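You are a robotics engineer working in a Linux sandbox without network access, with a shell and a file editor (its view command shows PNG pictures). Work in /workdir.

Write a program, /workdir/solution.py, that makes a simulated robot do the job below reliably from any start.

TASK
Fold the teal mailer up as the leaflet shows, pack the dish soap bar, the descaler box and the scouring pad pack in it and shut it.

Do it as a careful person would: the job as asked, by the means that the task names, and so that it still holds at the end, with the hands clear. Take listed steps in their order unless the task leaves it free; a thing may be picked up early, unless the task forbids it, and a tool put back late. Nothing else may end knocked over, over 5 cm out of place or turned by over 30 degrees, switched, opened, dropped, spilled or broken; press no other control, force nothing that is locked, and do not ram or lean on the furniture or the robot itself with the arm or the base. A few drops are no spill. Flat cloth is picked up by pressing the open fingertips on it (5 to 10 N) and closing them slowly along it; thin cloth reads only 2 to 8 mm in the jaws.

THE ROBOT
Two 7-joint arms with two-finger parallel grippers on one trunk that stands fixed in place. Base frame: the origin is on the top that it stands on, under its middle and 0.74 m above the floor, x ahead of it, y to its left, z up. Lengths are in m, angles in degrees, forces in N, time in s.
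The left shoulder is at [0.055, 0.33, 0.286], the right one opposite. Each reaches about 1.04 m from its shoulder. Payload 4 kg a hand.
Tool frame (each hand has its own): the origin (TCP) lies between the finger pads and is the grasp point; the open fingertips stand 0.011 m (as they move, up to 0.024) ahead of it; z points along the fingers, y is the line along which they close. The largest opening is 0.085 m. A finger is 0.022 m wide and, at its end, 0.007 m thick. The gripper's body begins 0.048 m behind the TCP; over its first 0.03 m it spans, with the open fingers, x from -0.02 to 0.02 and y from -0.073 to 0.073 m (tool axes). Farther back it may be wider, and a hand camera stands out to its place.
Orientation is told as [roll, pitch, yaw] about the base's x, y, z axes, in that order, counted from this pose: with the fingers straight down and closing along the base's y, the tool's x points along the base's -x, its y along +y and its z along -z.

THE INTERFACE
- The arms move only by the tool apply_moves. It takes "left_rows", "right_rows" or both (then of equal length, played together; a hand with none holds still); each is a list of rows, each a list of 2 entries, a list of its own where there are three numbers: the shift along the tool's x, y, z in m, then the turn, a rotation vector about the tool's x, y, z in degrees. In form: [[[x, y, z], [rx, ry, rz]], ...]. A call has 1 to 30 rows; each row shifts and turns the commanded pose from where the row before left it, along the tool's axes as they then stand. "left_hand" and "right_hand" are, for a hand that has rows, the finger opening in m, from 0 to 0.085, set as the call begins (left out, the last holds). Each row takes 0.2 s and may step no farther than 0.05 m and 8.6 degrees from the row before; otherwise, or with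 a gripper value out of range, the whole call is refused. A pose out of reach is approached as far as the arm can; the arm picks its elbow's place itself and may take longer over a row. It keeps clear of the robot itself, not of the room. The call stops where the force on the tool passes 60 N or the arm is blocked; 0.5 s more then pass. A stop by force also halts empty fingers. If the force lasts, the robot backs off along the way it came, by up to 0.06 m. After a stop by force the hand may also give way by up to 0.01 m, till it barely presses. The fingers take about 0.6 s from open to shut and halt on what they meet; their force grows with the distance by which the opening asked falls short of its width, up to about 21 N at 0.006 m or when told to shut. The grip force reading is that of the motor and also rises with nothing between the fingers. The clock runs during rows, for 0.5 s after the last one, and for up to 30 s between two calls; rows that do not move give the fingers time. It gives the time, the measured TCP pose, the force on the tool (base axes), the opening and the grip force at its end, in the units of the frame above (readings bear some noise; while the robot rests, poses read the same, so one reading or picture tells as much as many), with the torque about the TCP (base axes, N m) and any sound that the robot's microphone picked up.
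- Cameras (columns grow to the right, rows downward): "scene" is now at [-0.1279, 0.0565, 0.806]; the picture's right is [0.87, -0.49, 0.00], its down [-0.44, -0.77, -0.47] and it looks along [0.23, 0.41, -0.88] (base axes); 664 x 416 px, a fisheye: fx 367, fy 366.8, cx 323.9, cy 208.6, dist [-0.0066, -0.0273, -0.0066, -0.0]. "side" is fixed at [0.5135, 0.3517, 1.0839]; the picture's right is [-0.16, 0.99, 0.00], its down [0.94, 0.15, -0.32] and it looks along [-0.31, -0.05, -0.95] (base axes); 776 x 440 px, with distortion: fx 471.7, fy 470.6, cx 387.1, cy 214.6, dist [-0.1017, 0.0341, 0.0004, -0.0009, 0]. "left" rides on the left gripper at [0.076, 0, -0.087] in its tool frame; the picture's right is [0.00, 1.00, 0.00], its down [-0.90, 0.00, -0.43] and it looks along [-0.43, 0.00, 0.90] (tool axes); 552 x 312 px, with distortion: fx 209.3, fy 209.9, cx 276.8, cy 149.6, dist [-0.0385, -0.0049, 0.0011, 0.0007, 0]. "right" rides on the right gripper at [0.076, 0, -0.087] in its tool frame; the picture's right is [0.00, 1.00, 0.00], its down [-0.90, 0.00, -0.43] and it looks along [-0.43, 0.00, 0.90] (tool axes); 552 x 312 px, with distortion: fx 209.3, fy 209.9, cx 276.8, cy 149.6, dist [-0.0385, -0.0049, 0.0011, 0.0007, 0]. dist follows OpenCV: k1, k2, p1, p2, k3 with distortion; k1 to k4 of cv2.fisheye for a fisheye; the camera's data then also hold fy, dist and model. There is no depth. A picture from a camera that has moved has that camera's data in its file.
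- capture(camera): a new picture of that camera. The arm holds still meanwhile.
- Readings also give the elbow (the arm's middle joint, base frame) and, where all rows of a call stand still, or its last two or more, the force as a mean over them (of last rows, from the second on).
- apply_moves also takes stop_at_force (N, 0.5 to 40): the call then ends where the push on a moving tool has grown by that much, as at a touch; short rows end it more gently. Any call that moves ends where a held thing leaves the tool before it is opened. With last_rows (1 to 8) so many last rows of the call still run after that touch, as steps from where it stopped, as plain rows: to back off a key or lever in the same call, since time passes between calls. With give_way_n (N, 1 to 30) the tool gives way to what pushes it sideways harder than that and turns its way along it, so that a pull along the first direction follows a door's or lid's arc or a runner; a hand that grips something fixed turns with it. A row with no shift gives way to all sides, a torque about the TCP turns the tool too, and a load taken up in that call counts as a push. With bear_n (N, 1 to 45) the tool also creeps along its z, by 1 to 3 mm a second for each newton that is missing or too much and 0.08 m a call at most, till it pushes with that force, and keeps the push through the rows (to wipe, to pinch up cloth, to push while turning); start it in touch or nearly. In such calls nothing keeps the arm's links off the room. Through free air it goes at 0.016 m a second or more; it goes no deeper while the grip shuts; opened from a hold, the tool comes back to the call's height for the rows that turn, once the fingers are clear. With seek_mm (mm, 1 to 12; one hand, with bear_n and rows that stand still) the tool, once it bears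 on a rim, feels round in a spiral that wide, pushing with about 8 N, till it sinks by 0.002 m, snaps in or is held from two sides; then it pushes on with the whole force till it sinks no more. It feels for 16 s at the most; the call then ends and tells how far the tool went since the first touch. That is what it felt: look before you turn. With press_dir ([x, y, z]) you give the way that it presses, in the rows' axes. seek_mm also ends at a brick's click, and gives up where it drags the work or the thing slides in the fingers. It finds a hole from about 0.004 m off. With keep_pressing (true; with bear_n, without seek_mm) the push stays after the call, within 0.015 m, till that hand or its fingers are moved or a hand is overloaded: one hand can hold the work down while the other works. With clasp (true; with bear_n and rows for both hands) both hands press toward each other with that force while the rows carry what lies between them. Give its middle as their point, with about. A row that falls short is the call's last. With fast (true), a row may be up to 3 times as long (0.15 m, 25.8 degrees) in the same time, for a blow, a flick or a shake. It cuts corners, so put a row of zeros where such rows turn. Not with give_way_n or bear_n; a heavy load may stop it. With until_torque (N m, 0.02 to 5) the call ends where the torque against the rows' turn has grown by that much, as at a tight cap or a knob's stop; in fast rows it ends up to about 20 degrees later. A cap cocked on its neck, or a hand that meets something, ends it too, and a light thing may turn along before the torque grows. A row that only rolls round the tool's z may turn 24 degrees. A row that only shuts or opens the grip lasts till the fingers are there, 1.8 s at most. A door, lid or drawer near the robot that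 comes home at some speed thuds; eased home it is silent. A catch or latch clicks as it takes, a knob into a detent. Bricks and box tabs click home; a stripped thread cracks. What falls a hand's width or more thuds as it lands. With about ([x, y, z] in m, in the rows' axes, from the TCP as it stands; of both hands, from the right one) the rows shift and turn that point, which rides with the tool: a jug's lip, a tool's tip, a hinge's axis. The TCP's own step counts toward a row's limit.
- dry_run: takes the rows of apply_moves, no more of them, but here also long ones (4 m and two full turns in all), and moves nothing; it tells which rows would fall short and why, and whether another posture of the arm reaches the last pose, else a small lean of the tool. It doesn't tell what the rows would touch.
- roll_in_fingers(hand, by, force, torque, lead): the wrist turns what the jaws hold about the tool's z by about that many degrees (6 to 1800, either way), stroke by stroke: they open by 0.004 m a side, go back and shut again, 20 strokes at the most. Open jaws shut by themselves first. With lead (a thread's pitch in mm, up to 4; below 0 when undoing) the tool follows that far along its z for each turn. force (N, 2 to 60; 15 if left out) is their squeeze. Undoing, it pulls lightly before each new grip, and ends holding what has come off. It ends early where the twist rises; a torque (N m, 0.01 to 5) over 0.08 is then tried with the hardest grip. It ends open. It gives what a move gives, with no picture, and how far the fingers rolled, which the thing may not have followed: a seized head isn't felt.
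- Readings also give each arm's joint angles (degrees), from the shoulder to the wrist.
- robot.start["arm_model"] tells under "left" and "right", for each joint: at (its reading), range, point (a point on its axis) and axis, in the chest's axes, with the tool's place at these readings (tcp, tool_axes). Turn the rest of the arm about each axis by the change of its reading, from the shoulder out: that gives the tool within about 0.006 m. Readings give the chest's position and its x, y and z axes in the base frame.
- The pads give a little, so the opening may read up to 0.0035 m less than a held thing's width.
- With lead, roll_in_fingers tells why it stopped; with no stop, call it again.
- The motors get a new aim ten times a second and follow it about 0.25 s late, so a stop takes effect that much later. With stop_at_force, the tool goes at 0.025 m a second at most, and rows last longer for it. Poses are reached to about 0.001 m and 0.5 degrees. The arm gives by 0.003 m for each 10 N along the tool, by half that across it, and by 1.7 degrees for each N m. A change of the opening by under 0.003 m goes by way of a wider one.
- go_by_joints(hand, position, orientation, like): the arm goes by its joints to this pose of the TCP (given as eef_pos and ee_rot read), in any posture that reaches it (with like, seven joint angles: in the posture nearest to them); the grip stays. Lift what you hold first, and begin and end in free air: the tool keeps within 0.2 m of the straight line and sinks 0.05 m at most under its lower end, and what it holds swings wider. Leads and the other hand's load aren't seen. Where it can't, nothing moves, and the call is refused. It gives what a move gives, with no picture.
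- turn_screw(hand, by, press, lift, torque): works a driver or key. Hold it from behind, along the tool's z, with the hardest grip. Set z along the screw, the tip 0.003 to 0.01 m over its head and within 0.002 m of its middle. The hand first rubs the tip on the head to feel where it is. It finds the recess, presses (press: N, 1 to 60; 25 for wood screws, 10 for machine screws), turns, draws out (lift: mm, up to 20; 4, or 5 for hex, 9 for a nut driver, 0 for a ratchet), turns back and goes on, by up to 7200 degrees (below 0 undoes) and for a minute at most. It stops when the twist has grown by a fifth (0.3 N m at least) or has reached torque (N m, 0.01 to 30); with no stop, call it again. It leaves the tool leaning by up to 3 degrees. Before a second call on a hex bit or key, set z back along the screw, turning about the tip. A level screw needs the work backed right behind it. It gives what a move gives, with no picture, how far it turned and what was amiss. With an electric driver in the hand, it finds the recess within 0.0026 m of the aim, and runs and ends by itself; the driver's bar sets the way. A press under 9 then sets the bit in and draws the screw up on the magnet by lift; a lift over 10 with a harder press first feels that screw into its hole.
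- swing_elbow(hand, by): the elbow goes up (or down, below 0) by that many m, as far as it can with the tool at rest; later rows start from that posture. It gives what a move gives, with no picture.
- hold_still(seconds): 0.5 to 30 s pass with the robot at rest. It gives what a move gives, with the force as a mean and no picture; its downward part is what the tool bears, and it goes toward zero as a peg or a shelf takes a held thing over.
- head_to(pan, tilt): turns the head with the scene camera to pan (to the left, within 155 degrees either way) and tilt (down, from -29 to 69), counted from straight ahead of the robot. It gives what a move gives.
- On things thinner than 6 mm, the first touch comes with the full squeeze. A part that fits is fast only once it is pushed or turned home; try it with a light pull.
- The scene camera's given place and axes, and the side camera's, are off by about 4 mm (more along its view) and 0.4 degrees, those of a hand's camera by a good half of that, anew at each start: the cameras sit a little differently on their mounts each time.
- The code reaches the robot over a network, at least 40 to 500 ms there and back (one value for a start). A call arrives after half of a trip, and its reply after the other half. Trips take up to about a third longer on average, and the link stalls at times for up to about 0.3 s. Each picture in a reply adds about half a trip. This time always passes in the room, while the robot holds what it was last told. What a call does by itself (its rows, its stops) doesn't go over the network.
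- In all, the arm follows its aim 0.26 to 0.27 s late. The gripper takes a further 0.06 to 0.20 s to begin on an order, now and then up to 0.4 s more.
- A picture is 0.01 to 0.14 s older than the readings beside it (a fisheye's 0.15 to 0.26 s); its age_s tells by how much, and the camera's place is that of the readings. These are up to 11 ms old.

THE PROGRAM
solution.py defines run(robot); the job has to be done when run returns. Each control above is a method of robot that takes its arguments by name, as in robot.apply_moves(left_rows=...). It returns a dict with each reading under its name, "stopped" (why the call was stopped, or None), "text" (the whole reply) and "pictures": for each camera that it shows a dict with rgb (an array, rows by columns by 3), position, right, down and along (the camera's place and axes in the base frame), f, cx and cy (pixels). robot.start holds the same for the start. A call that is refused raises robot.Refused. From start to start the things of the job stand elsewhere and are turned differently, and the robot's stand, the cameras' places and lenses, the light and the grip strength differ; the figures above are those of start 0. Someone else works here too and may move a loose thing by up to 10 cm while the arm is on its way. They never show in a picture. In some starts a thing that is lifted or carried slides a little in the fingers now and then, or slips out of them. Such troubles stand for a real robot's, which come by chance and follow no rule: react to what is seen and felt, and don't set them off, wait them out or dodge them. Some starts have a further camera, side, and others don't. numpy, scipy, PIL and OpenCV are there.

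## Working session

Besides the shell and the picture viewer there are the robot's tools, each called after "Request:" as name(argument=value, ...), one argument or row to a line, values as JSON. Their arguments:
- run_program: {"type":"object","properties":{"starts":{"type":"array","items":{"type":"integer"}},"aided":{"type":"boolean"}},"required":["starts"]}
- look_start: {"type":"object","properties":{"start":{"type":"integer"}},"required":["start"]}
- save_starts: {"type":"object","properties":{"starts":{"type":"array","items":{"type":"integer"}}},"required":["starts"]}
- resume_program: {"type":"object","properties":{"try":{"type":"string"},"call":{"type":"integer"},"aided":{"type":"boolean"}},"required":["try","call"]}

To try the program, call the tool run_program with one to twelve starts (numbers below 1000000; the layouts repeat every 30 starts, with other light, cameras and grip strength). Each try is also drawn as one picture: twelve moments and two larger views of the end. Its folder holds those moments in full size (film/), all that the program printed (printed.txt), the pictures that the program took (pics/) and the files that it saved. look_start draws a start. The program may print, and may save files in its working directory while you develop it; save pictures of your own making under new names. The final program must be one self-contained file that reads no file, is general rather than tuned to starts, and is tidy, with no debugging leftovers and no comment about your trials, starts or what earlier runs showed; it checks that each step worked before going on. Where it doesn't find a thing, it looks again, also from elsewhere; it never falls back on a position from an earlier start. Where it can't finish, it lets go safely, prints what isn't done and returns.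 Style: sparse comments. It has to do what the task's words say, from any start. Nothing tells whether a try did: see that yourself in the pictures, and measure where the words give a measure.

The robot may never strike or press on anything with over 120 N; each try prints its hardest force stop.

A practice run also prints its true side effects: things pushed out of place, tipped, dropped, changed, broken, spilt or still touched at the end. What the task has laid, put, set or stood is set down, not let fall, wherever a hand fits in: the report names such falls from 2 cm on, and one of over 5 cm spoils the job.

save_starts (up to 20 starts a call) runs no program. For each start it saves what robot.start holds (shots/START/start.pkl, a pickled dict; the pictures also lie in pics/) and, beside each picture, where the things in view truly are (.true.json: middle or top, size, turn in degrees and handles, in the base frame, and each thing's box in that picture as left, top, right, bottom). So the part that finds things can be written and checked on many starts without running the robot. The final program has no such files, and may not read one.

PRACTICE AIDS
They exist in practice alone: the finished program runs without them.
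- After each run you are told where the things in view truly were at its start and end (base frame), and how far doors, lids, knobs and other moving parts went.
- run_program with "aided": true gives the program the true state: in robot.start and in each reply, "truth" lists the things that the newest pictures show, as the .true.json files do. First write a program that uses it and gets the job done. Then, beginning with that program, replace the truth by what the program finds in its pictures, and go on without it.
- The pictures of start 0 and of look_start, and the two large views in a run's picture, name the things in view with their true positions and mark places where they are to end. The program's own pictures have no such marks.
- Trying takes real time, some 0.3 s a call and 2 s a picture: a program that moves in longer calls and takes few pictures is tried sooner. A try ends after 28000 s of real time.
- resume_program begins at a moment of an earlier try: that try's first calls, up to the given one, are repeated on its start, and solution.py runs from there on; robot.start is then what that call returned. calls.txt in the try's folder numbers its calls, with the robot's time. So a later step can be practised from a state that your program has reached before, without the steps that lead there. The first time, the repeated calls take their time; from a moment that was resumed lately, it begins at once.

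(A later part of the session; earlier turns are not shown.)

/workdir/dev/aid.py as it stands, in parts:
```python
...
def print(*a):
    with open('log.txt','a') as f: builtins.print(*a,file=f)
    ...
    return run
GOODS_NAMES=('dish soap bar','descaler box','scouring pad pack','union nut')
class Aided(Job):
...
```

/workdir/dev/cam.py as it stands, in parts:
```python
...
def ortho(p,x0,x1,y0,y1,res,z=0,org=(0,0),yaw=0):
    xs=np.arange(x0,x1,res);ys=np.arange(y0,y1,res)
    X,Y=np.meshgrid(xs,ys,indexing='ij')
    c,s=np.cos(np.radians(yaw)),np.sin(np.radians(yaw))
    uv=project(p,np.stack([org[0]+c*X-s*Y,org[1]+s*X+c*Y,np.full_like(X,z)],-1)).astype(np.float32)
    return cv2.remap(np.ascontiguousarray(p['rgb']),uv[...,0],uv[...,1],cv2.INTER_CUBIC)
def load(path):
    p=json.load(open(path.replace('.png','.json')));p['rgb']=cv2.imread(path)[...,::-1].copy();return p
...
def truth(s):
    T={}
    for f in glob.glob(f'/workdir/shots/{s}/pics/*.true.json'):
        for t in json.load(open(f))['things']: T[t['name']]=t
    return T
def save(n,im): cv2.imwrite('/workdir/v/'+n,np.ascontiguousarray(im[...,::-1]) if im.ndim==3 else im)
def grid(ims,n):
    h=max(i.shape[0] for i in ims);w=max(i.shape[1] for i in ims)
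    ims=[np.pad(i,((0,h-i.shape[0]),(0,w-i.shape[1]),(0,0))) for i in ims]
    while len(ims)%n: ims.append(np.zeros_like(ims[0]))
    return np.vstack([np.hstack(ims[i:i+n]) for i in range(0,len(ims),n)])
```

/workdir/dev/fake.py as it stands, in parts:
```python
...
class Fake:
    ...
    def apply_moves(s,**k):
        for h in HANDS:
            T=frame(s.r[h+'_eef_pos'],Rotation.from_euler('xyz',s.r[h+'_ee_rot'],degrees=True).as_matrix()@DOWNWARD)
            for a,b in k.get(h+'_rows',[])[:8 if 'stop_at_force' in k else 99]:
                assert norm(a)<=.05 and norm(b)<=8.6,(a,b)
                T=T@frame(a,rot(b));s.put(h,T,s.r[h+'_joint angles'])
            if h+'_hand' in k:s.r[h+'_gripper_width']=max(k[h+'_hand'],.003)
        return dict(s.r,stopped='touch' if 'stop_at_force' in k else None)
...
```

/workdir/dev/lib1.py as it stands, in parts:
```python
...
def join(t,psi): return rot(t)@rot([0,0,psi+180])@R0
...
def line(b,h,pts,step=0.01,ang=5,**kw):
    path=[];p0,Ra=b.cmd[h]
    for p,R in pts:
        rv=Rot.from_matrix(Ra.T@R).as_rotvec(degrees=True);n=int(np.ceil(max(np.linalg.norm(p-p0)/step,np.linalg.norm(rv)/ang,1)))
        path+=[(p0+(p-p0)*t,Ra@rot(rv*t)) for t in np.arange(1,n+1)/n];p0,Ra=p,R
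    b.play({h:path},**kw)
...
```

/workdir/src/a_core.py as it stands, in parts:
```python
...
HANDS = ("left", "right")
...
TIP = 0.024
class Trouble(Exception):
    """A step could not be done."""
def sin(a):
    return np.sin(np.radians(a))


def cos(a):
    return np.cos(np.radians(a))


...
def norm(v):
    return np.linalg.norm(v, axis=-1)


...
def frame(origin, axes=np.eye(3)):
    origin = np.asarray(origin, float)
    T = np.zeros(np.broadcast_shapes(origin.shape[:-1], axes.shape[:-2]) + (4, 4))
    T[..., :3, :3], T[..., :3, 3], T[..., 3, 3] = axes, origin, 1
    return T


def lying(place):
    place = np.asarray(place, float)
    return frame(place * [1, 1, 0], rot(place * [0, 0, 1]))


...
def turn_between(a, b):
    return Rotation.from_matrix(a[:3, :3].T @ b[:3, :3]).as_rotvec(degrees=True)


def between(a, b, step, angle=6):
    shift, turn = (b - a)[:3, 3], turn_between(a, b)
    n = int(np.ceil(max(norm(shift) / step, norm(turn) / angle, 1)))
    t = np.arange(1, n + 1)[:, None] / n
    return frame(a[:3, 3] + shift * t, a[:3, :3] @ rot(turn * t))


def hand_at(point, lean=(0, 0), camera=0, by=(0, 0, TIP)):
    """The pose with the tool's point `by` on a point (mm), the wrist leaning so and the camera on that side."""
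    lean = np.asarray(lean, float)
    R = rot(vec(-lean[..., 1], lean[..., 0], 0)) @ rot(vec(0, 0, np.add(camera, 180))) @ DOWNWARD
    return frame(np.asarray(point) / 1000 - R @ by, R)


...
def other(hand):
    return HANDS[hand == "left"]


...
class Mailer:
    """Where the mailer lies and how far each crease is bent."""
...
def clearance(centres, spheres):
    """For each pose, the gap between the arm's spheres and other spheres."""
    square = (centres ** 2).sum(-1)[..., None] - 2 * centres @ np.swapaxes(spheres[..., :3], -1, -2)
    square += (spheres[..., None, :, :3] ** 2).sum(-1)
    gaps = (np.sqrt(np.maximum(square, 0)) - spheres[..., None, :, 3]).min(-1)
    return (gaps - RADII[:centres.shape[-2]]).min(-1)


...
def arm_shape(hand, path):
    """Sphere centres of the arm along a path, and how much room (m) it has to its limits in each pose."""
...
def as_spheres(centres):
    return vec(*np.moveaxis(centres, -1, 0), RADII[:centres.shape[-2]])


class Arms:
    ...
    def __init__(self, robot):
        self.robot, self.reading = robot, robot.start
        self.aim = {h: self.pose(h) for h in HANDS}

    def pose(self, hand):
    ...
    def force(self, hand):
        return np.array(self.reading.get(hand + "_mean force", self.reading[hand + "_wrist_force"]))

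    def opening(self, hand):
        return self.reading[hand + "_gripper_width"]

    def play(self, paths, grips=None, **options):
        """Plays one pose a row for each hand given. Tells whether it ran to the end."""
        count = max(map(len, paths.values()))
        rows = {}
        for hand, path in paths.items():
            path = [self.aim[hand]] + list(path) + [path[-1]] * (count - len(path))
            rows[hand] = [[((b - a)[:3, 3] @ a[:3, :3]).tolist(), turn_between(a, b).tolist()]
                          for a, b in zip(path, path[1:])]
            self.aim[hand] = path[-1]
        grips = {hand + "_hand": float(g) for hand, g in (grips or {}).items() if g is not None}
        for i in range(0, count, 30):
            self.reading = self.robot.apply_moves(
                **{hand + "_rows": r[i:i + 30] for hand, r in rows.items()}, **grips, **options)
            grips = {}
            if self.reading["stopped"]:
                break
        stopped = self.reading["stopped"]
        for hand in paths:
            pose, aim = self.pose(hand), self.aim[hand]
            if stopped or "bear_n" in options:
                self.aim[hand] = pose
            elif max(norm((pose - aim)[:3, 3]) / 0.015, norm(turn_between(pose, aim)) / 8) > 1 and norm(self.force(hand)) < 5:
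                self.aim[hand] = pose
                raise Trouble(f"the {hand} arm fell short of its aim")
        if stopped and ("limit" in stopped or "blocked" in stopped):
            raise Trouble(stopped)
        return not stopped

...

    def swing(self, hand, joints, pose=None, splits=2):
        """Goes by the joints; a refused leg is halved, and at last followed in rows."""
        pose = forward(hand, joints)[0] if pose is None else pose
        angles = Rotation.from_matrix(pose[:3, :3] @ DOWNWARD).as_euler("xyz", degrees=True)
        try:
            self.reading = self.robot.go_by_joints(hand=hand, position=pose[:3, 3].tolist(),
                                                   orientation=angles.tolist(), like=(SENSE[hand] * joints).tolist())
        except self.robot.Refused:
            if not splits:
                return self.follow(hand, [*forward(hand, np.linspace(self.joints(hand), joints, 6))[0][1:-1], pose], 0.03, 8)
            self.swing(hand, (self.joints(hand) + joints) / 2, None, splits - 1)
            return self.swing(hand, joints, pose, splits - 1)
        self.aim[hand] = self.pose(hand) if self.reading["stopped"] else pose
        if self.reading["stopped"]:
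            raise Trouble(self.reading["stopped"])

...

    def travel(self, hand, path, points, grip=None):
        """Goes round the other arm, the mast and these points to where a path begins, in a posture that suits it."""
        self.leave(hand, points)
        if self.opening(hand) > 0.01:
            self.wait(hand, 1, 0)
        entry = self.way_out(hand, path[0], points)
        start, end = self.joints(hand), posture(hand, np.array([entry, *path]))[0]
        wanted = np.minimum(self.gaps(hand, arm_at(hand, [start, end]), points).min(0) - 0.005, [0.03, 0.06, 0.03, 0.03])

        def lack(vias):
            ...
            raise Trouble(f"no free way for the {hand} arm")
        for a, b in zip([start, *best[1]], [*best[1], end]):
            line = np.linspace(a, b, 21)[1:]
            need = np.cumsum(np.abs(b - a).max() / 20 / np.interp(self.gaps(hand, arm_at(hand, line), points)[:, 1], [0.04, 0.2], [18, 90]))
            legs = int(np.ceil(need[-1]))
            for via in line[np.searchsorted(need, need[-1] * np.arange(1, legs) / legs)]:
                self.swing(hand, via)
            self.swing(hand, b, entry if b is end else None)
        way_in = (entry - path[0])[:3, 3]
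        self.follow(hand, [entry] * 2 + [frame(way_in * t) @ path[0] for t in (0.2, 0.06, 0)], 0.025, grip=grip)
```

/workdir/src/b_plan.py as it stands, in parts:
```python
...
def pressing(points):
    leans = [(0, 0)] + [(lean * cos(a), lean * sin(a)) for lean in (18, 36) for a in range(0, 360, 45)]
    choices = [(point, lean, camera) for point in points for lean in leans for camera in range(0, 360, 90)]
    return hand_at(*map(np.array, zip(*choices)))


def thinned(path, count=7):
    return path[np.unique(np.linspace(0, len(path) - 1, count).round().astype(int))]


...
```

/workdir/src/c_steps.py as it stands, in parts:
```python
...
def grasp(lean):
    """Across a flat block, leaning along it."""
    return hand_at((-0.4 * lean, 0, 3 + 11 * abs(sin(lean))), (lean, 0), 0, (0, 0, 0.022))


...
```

View /workdir/v/lay.png

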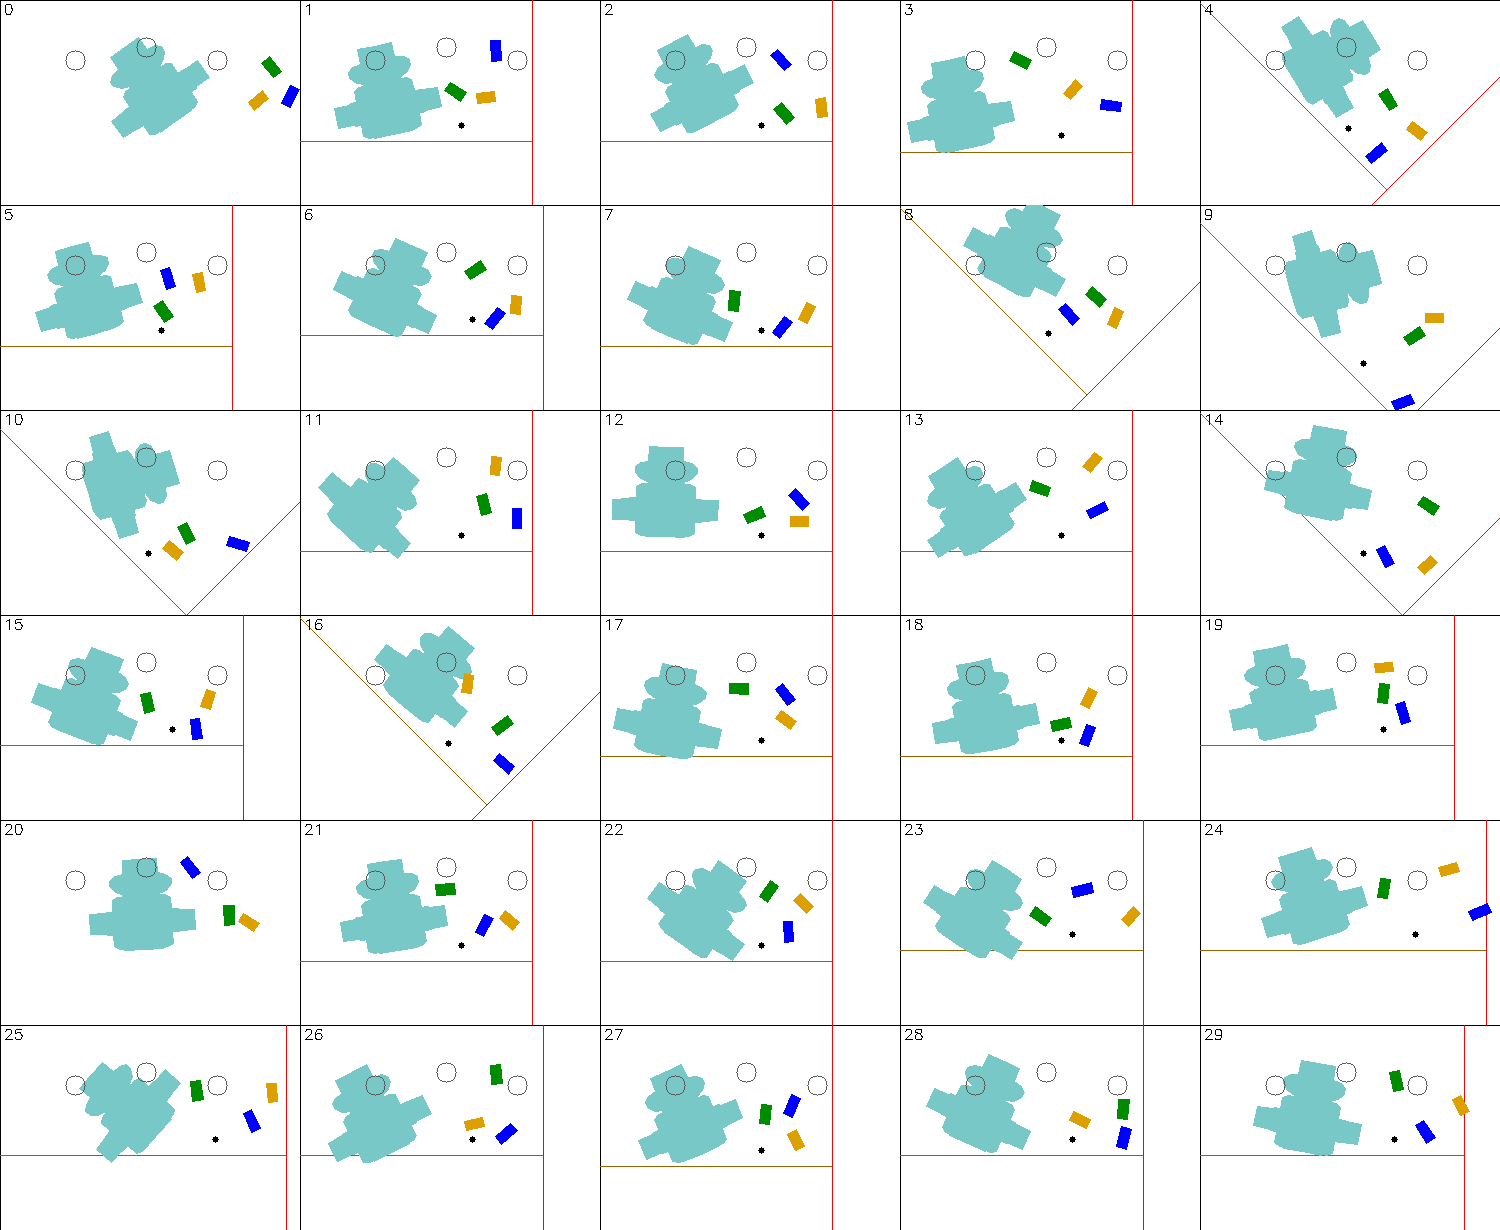

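View /workdir/v/a.png

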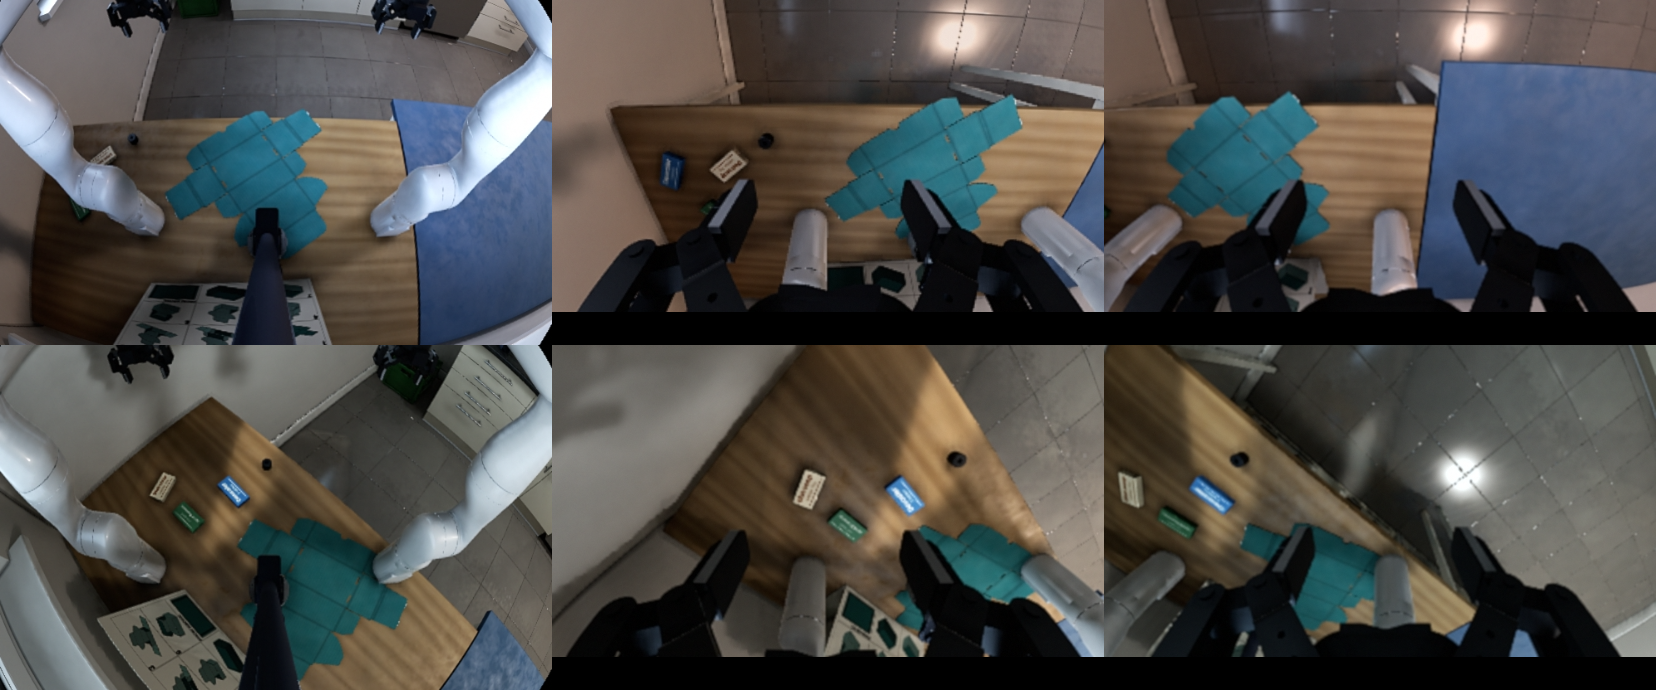

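```bash
cd /workdir && cat > /tmp/t1.py <<'E'
import sys;sys.path.insert(0,'/workdir/dev')
import cam,time
exec(open('/workdir/src/a_core.py').read()+open('/workdir/src/b_plan.py').read()+open('/workdir/src/c_steps.py').read())
def front_path(u, lean, camera):
    def push(r, z):
        return hand_at((u, -r, z), (lean, 0), camera, (0.011 * sin(camera), 0, TIP))
    buckle = [push(125 + r, z) for r, z in ((7, 8), (0, 0), (-1, 0), (-1.5, 2), (-2.5, 6), (-4, 12))]
    buckle += [push(52.5 + 72.5 * cos(a) + 1.5 * sin(a), 58 * sin(a)) for a in range(25, 90, 8)]
    over = [push(52.5 + 58 * cos(a) + 1.5 * sin(a), 1.5 + 58 * sin(a) - 1.5 * cos(a)) for a in range(70, 141, 7)]
    return np.array(buckle+over)
holds=pressing([(u,v,3) for u,v in ((0,90),(-70,30),(70,30),(-130,20),(130,20),(-200,0),(200,0))])
for n in range(30):
    T=cam.truth((n+30)%60) if n%30<10 else {};T.update(cam.truth(n))
    m=T['teal mailer'];M=Mailer([*m['centre'][:2],m['yaw']]);o=[]
    for h in HANDS:
        hc,hs=(x[:,0] for x in arm_shape(other(h),(M.frame@holds)[:,None]))
        best=(-9,)
        for lean in (0,15,-15,28,-28):
          for u in (35,-35,70,-70):
            for c in (270,90):
                ce,sp=arm_shape(h,M.frame@thinned(front_path(u,lean,c)))
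                if sp.min()<best[0]:continue
                g=np.minimum(hs,clearance(hc,as_spheres(ce).reshape(-1,4))).max()
                sc=min(sp.min(),g,0.025)
                if sc>best[0]:best=(round(float(sc),3),u,lean,c)
        o.append(best)
    it=[]
    for k in ('dish soap bar','descaler box','scouring pad pack'):
        t=T[k];r=[]
        for h in HANDS:
            ok=[l for l in (0,12,24,36,48) if max(arm_shape(h,(lying([*t['centre'][:2],t['yaw']+f])@grasp(s*l)@frame([[0,0,0],[0,0,-.06]])))[1].min() for f in (0,180) for s in (1,-1))>0.005]
            r.append(h[0]+str(ok[0] if ok else '-'))
        it.append('/'.join(r))
    print(n,*o,*it)
E
python3 /tmp/t1.py
```

```text
0 (0.025, 35, 0, 270) (0.025, -35, 0, 270) l0/r- l0/r- l0/r-
1 (0.025, 35, 0, 270) (0.025, 35, 15, 270) l12/r0 l48/r- l0/r0
2 (0.025, 35, 0, 270) (0.025, 35, 15, 270) l12/r12 l-/r12 l0/r0
3 (0.025, 70, 15, 270) (0.025, 35, 0, 270) l12/r0 l36/r0 l12/r12
4 (0.025, 35, 0, 270) (0.025, 70, 15, 270) l0/r12 l0/r0 l12/r0
5 (0.025, 35, 0, 270) (0.025, 70, 15, 270) l36/r0 l24/r0 l0/r0
6 (0.025, 70, 0, 270) (0.025, 35, 15, 270) l24/r0 l0/r0 l12/r12
7 (0.025, 70, 15, 270) (0.025, 70, 0, 270) l12/r0 l0/r0 l0/r0
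8 (0.025, 35, 15, 270) (0.025, 35, 15, 270) l12/r0 l0/r0 l36/r0
9 (0.025, 35, 0, 270) (0.025, 70, 15, 270) l0/r12 l0/r- l0/r12
10 (0.025, 35, 0, 270) (0.025, 70, 15, 270) l0/r0 l0/r24 l0/r0
11 (-0.067, 70, 28, 90) (0.025, 70, 0, 270) l48/r- l12/r0 l12/r0
12 (0.025, 35, 15, 270) (0.025, -70, -15, 270) l12/r0 l36/r0 l0/r0
13 (0.025, 35, 0, 270) (0.025, -35, 0, 270) l48/r24 l12/r0 l0/r0
14 (0.025, 70, 28, 270) (0.025, 70, 0, 270) l0/r- l0/r0 l24/r12
15 (0.025, 70, 0, 270) (0.025, 35, 15, 270) l36/r0 l0/r0 l0/r0
16 (0.025, 35, 0, 270) (0.025, 35, 15, 270) l12/r0 l0/r12 l12/r0
17 (0.025, 35, 28, 270) (0.025, 35, 0, 270) l0/r0 l48/r0 l0/r0
18 (0.025, 35, 0, 270) (0.025, 35, 15, 270) l24/r0 l0/r0 l0/r0
19 (0.025, 35, 0, 270) (0.025, -70, -28, 270) l-/r- l24/r0 l24/r0
20 (0.025, 35, 0, 270) (0.025, 35, 0, 270) l12/r24 l24/r48 l24/r-
21 (0.025, 35, 0, 270) (0.025, 70, 0, 270) l24/r0 l0/r0 l-/r-
22 (0.025, 70, 0, 270) (0.025, 70, 0, 270) l48/r0 l0/r0 l12/r0
23 (0.013, 70, 28, 90) (0.025, 35, 15, 270) l24/r12 l24/r0 l0/r0
24 (0.025, 35, 0, 270) (0.025, 35, 0, 270) l24/r- l0/r- l36/r0
25 (0.025, 35, 0, 270) (0.025, 35, 0, 270) l0/r- l12/r- l48/r48
26 (0.025, 35, 0, 270) (0.025, -35, -15, 270) l0/r0 l12/r0 l36/r-
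27 (0.025, 35, 0, 270) (0.025, 70, 15, 270) l0/r0 l24/r0 l0/r0
28 (0.025, 35, 15, 270) (0.025, 70, 15, 270) l12/r0 l12/r- l36/r0
29 (0.025, 35, 0, 270) (0.025, 35, 0, 270) l12/r- l12/r12 l48/r-
```

```bash
cd /workdir && python3 - <<'E'
import sys;sys.path.insert(0,'dev')
from cam import *
ims=[]
for s,z in ((0,0),(26,0),(8,0),(0,-.74),(26,-.74),(8,-.74)):
    P,T=pickle.load(open(f'runs/054_start{s}/survey.pkl','rb'))
    x0,x1=(-.5,.9) if z==0 else (.4,1.8)
    im=ortho(P[0],x0,x1,-.8,.9,.0035,z);im=(255*(im/255.)**.6).astype(np.uint8)
    for y in np.arange(-.8,.9,.1):
        cv2.line(im,(int((y+.8)/.0035),0),(int((y+.8)/.0035),8),(255,255,0));cv2.putText(im,'%d'%round(y*10),(int((y+.8)/.0035)-5,20),0,.35,(255,255,0))
        for x in np.arange(x0,x1,.1): cv2.circle(im,(int((y+.8)/.0035),int((x-x0)/.0035)),1,(255,0,0),-1)
    ims.append(im);print(s,T['union nut']['centre'])
save('a.png',grid(ims,3))
E
```

```text
0 [0.31, 0.42, 0.013]
26 [0.31, 0.12, 0.013]
8 [0.375, 0.007, 0.013]
0 [0.31, 0.42, 0.013]
26 [0.31, 0.12, 0.013]
8 [0.375, 0.007, 0.013]
```

View /workdir/v/a.png

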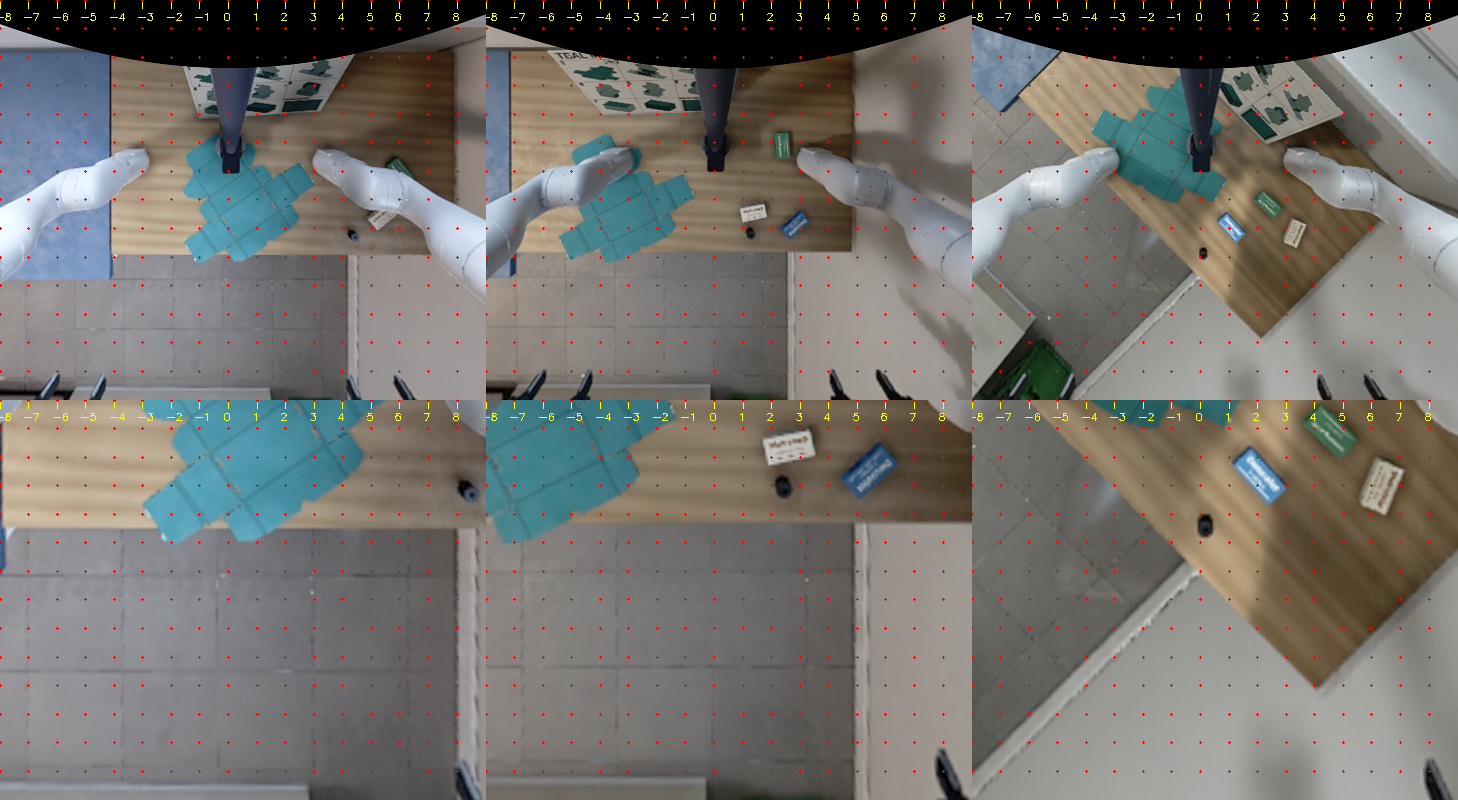

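```bash
cd /workdir; for r in 014 015 016 018 020 039 040 041; do echo $r $(grep -h -i "holder" runs/${r}_*/log.txt | head -2 | cut -c1-150); done; cut -c1-130 runs/020_*/log.txt | head -30; cut -c1-130 runs/016_*/log.txt | head -20; cut -c1-130 runs/056_*/log.txt | tail -16;  cut -c1-130 runs/057_*/log.txt | tail -12; cut -c1-130 runs/058_*/log.txt
```

```text
014
015 holder left 0.026 [0.261 0.055 0.003] (30, 210, 180)
016
018 holder left 0.014 [0.291 0.038 0.003] (30, 60, 90)
020
039 holder left 0.035 [-180. 0. 3.] 0.0 0.0 270.0
040
041
   >> right hand out of reach, approached as far as the arm can: row 17 (row 17: joint 6 at its end (1 is at the shoulder); short 
mid 333.9 FL [-2.5 -0.9 30.5] FR [-0.3  2.3 -0.2] M260,-117,-90 t0 bw=12 fw=86 l=10 lfe=-6 lwt=2 tf=4
shut 336.1 FL [-2.3 -1.  30.2] FR [-0.2 -1.   0.1] M261,-117,-90 t0 bw=10 fw=86 l=12 lfe=-6 lwt=2 tf=32
0.0031
up 341.5 FL [-2.4 -1.  30.2] FR [-3.4  1.9  3.4] M260,-117,-90 t0 bw=66 fw=86 l=40 lfe=-6 lwt=3 tf=-13
201.3
taut 347.4 FL [-2.1 -1.1 30.2] FR [-0.4  1.4 -1.8] M260,-117,-90 t1 bw=76 fw=86 l=24 lfe=-6 low=-7 lwt=7 tf=-9
a100 351.1 FL [-2.2 -1.  30. ] FR [-0.   2.2 -1.4] M260,-117,-90 t0 bw=90 fw=86 l=20 lfe=-6 low=-6 lwt=7 tf=-15
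a110 354.8 FL [-2.2 -1.2 30.2] FR [-0.6  2.9 -1.7] M260,-117,-90 t0 bw=103 fw=86 l=17 lfe=-6 low=-6 lwt=7 tf=-21
a120 358.4 FL [-2.3 -1.1 30.2] FR [-0.9  3.7 -2.2] M259,-117,-90 t0 bw=115 fw=86 l=14 lfe=-6 low=-7 lwt=8 tf=-26
a130 363.0 FL [-2.2 -1.2 30.2] FR [-1.5  4.7 -2.4] M259,-117,-90 t0 bw=128 fw=86 l=12 lfe=-6 low=-8 lwt=9 tf=-32
a140 366.6 FL [-1.6 -1.5 30. ] FR [-1.8  8.2 -2.8] M257,-117,-91 t1 bw=137 fw=86 l=14 lbe=-3 lfe=-6 low=-9 lwt=9 tf=-40
a90 372.0 FL [-0.9 -1.6 29.9] FR [ 0.6 -0.2 -1.1] M258,-118,-91 t1 bw=80 fw=86 l=18 lfe=-6 low=-2 lwt=4 tf=-8
rel 374.9 FL [-2.  -0.6 29.8] FR [ 0.3 -0.1  0. ] M258,-118,-91 t0 bw=78 fw=86 l=18 lfe=-6 lwt=3 tf=-14
end 395.5 FL [-0.7 -1.4 29.5] FR [-0.  -0.  -0.1] M259,-118,-91 t0 bw=78 fw=86 l=18 lfe=-6 lwt=2 tf=-14
a120 w0 133.9 FL [ 1.1  3.3 28.4] FR [-1.  -1.7  0.8] M295,-66,90 t0 fw=120
   rel 137.5 FL [ 1.2  3.1 28.5] FR [ 0.3 -0.2 -0.1] M295,-66,90 t0 fw=73
a120 w5 146.5 FL [ 1.3  3.3 28.5] FR [ 0.4 -1.   1.4] M294,-67,90 t0 fw=121
   rel 150.1 FL [ 1.4  3.5 28.5] FR [-0.1  0.1 -0. ] M294,-67,90 t0 fw=73
a120 w20 174.2 FL [ 1.2  3.  28.4] FR [-0.4 -1.5  0.4] M294,-67,89 t0 fw=120
   rel 177.8 FL [ 1.1  3.1 28. ] FR [ 0.2 -0.5 -0.2] M294,-67,89 t0 fw=73
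a135 w0 181.3 FL [ 0.7  2.5 28.1] FR [ 0.7 -2.2  1.2] M294,-67,89 t0 fw=135
   rel 184.9 FL [ 1.2  2.7 28.3] FR [ 0.2 -0.1 -0.1] M294,-67,89 t0 fw=76
a135 w0 188.3 FL [ 1.   3.2 28.2] FR [-0.  -1.8  1.9] M294,-67,89 t0 fw=135
   rel 191.9 FL [ 0.7  2.6 28.2] FR [ 0.  -0.3 -0.1] M294,-67,89 t0 fw=77
a135 w3 198.9 FL [ 0.9  2.6 28.3] FR [-1.  -2.2  1.8] M294,-67,89 t0 fw=135
   rel 202.6 FL [ 0.9  2.6 28.5] FR [-0.  -0.  -0.2] M294,-67,89 t0 fw=80
a135 w10 216.6 FL [ 0.9  2.5 28.3] FR [ 0.5 -1.3  1.3] M294,-67,89 t0 fw=134
   rel 220.2 FL [ 0.8  2.5 28.3] FR [-0.2 -0.  -0.2] M294,-67,89 t0 fw=80
a135 w30 254.3 FL [ 0.8  2.2 28.2] FR [-0.1 -1.4  1.2] M294,-67,89 t0 fw=135
   rel 257.9 FL [ 0.7  2.3 28.3] FR [-0.3 -0.2 -0.1] M294,-67,89 t0 fw=80
a150 w0 261.3 FL [ 2.   4.  30.8] FR [-1.3 -7.8 11.4] M294,-67,89 t0 fw=142 lfe=-8 rfe=-9
   rel 264.9 FL [ 1.6  3.5 31.2] FR [ 0.1  0.  -0.1] M294,-67,89 t0 fw=82
a150 w5 274.0 FL [ 1.7  3.6 30.8] FR [-1.1 -4.5  8.1] M294,-67,89 t0 fw=145 lfe=-18 rfe=-18
   rel 277.6 FL [ 1.7  3.6 31.1] FR [ 0.1 -0.3 -0.1] M294,-67,89 t0 fw=86 lfe=-6 rfe=-6
set_up right [ 0.299 -0.21  29.   ] [(0, 0.03)] None 30.0 s
see #19 t1357 L-0.0,0.6,0.4 R0.1,1.0,0.6 M297,-210,29 i+=101
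2 #33 t1383 L0.7,-0.3,-0.7 R-0.2,0.5,1.3 M297,-210,29 li=-48 be+=90 s+=90
3 #35 t1385 L-0.3,0.5,-0.3 R0.2,0.8,0.7 M297,-210,29 li=-29 tu=82
4 #37 t1387 L-0.1,0.2,-0.7 R-0.5,-0.3,0.8 M299,-212,28 li=-13 tu=94
5 #39 t1389 L-0.4,-0.7,0.6 R-1.3,0.1,0.5 M299,-212,28 li=6 tu=103
6 #41 t1390 L-0.5,0.1,0.1 R-0.5,0.1,1.0 M299,-212,28 li=22 tu=107
7 #43 t1392 L-0.4,-0.7,0.2 R0.1,-0.9,1.7 M299,-212,28 li=36 tu=113
8 #45 t1394 L0.1,0.5,-0.2 R-0.0,0.1,1.8 M299,-212,28 li=45
9 #47 t1395 L-0.4,-0.0,0.3 R0.6,-0.3,2.2 M299,-212,28 li=54
10 #49 t1396 L-0.1,0.7,0.0 R-0.8,0.4,3.1 M299,-212,28 ba=86 li=62
11 #51 t1398 L-0.9,-0.4,-0.2 R-1.7,1.4,2.2 M301,-217,29 ba=90 li=57 tu=108
   >> stopped in row 3 (right hand): the held thing left the tool; the commanded pose is now the measured one
12 #53 t1399 L-0.2,-0.4,-0.1 R0.3,-0.7,1.6 M305,-224,28 
13 #55 t1400 L-0.3,-0.2,-0.1 R0.9,1.8,2.9 M313,-238,26 li=76 tu=102
end #58 t1402 L-0.1,0.6,0.5 R1.2,0.2,0.3 M313,-238,25 li=57 tu=110
0 #2 t1398 L0.3,0.6,-0.5 R-0.9,-1.5,5.2 M299,-212,28 fr=90 ba=87 li=65 tu=109 w+=92 s+=90 t+=78 i+=101 w-=92 t-=79 i-=101
1 #4 t1399 L0.3,-0.1,-0.5 R-1.4,-2.0,5.5 M299,-212,28 li=74 tu=103
2 #6 t1401 L-0.3,0.9,-0.3 R-2.4,0.7,14.8 M299,-212,28 li=77
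5 0.0879 0.0614 #8 t1403 L-0.1,-0.1,0.1 R-0.7,-1.3,7.4 M299,-212,28 tu=100
10 0.0873 0.0617 #10 t1405 L-0.2,-0.1,-0.0 R-1.6,-1.3,9.4 M299,-212,28 
15 0.0860 0.064 #12 t1408 L0.0,-0.2,-0.1 R-2.4,0.1,14.1 M299,-212,28 
   >> stopped in row 3 (right hand): the held thing left the tool; the commanded pose is now the measured one
up #16 t1411 L-0.2,0.2,-0.2 R-0.5,-0.2,-0.8 M299,-212,28 li=67 tu=104
later #20 t1427 L0.1,-0.0,0.0 R-0.1,0.0,0.0 M299,-212,28 s-=90
100 #4 t1433 L-0.3,-0.4,-0.1 R1.6,1.9,2.1 M289,-195,29 fr=90 ba=87 li=79 tu=97 be+=90 w+=92 s+=90 t+=78 i+=101 fe-=90 w-=92 s-=90 
90 #6 t1435 L0.1,0.4,-0.5 R-1.3,0.0,1.4 M289,-195,29 li=85 tu=93
80 #8 t1436 L-0.6,0.7,-0.4 R0.3,-0.1,0.3 M289,-195,29 li=91 tu=88
5 0.0739 #10 t1439 L-0.0,0.1,0.1 R0.1,-0.1,1.3 M289,-195,29 li=94 tu=85
12 0.0707 #12 t1441 L0.0,0.0,-0.1 R-0.4,2.0,9.4 M289,-195,29 li=96
up #15 t1444 L-0.1,-0.2,-0.4 R-0.6,-0.8,0.1 M290,-197,29 li=92 tu=87
later #19 t1460 L-0.0,-0.0,0.0 R0.1,-0.1,-0.0 M290,-197,29 
```

```bash
cd /workdir && cp -r src src_v1 && python3 - <<'E'
import re
s=open('src/a_core.py').read()
a=s.index('    def play(self');b=s.index('    def swing(self')
s=s[:a]+'''    def holds(self, hand):
        return self.opening(hand) > self.asked[hand] + 0.0015

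    def play(self, hand, path, grip=None, **options):
        """Plays one pose a row. Tells whether it ran to the end."""
        holding = self.holds(hand) and grip is None
        if grip is not None:
            self.asked[hand] = options[hand + "_hand"] = float(grip)
        while len(path):
            part = np.array(path[:30])
            rows = [[((b - a)[:3, 3] @ a[:3, :3]).tolist(), turn_between(a, b).tolist()]
                    for a, b in zip([self.aim[hand], *part], part)]
            self.reading = self.robot.apply_moves(**{hand + "_rows": rows}, **options)
            options.pop(hand + "_hand", None)
            stopped, pose = self.reading["stopped"], self.pose(hand)
            short = max(norm((pose - part[-1])[:3, 3]) / 0.015, norm(turn_between(pose, part[-1])) / 8) > 1
            short = short and norm(self.force(hand)) < 5
            self.aim[hand] = pose if stopped or short or "bear_n" in options else part[-1]
            if not stopped:
                if short:
                    raise Trouble(f"the {hand} arm fell short of its aim")
                path = path[30:]
            elif "left the tool" in stopped and not holding:
                path = path[norm((part - pose)[:, :3, 3]).argmin() + 1:]
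            elif "stop_at_force" in options and not any(word in stopped for word in ("left the tool", "limit", "blocked")):
                return False
            else:
                raise Trouble(stopped)
        return True

    def follow(self, hand, stations, step=0.012, angle=6, grip=None, **options):
        stations = [self.aim[hand]] + list(stations)
        path = [pose for a, b in zip(stations, stations[1:]) for pose in between(a, b, step, angle)]
        return self.play(hand, path, grip, **options)

    def shift(self, hand, by, step=0.012, **options):
        return self.follow(hand, [frame(by) @ self.aim[hand]], step, **options)

    def back_off(self, hand, distance):
        self.shift(hand, -distance * self.aim[hand][:3, 2], 0.02)

    def wait(self, hand, rows=4, grip=None, **options):
        self.play(hand, [self.aim[hand]] * rows, grip, **options)

    def feel(self, hand, by, force=3, step=0.001):
        """Tells whether the hand touched something on this way."""
        return not self.shift(hand, by, step, stop_at_force=force)

'''+s[b:]
s=s.replace('''        self.aim = {h: self.pose(h) for h in HANDS}
''','''        self.aim = {hand: self.pose(hand) for hand in HANDS}
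        self.asked = {hand: self.opening(hand) for hand in HANDS}
''')
s=s.replace('def travel(self, hand, path, points, grip=None):','def travel(self, hand, path, points):').replace('to where a path begins, in','to free air before a path, in')
a=s.index('        way_in = (entry')
s=s[:a]+'''        self.follow(hand, [entry] * 2, 0.025)

    def approach(self, hand, pose, grip=None):
        way = (self.aim[hand] - pose)[:3, 3]
        self.follow(hand, [self.aim[hand]] * (2 if grip else 0) + [frame(way * t) @ pose for t in (0.2, 0.06, 0)], 0.025, grip=grip)
'''
open('src/a_core.py','w').write(s)
E
python3 - <<'E'
import sys,glob,pickle
sys.path.insert(0,'/workdir/dev')
def many(f):
    o=[];f=open(f,'rb')
    while f.peek(1):o.append(pickle.load(f))
    return o
import re
S={}
for f in glob.glob('/workdir/runs/0[345]*/readings.pkl'):
    for r in many(f):
        if r['stopped']:S[re.sub(r'[\d.]+','N',r['stopped'])]=1
print(*S,sep='\n');print(r.keys())
E
```

```text
stopped in row N (right hand): the force on the tool changed by as much as was asked; the commanded pose now lies on the row's line, as far along as the tool got
stopped in row N (right hand): the held thing left the tool; the commanded pose is now the measured one
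stopped in row N (left hand): the force on the tool changed by as much as was asked; the commanded pose now lies on the row's line, as far along as the tool got
stopped in row N (right hand): the force on the tool passed its limit at N N (the readings are from after the stop); the commanded pose is now the measured one
dict_keys(['stopped', 'text', 'time_s', 'left_eef_pos', 'left_ee_rot', 'left_wrist_force', 'left_torque', 'left_gripper_width', 'left_grip_force', 'left_joint angles', 'left_elbow', 'right_eef_pos', 'right_ee_rot', 'right_wrist_force', 'right_torque', 'right_gripper_width', 'right_grip_force', 'right_joint angles', 'right_elbow', 'chest position', 'chest axes', 'head pan, tilt'])
```

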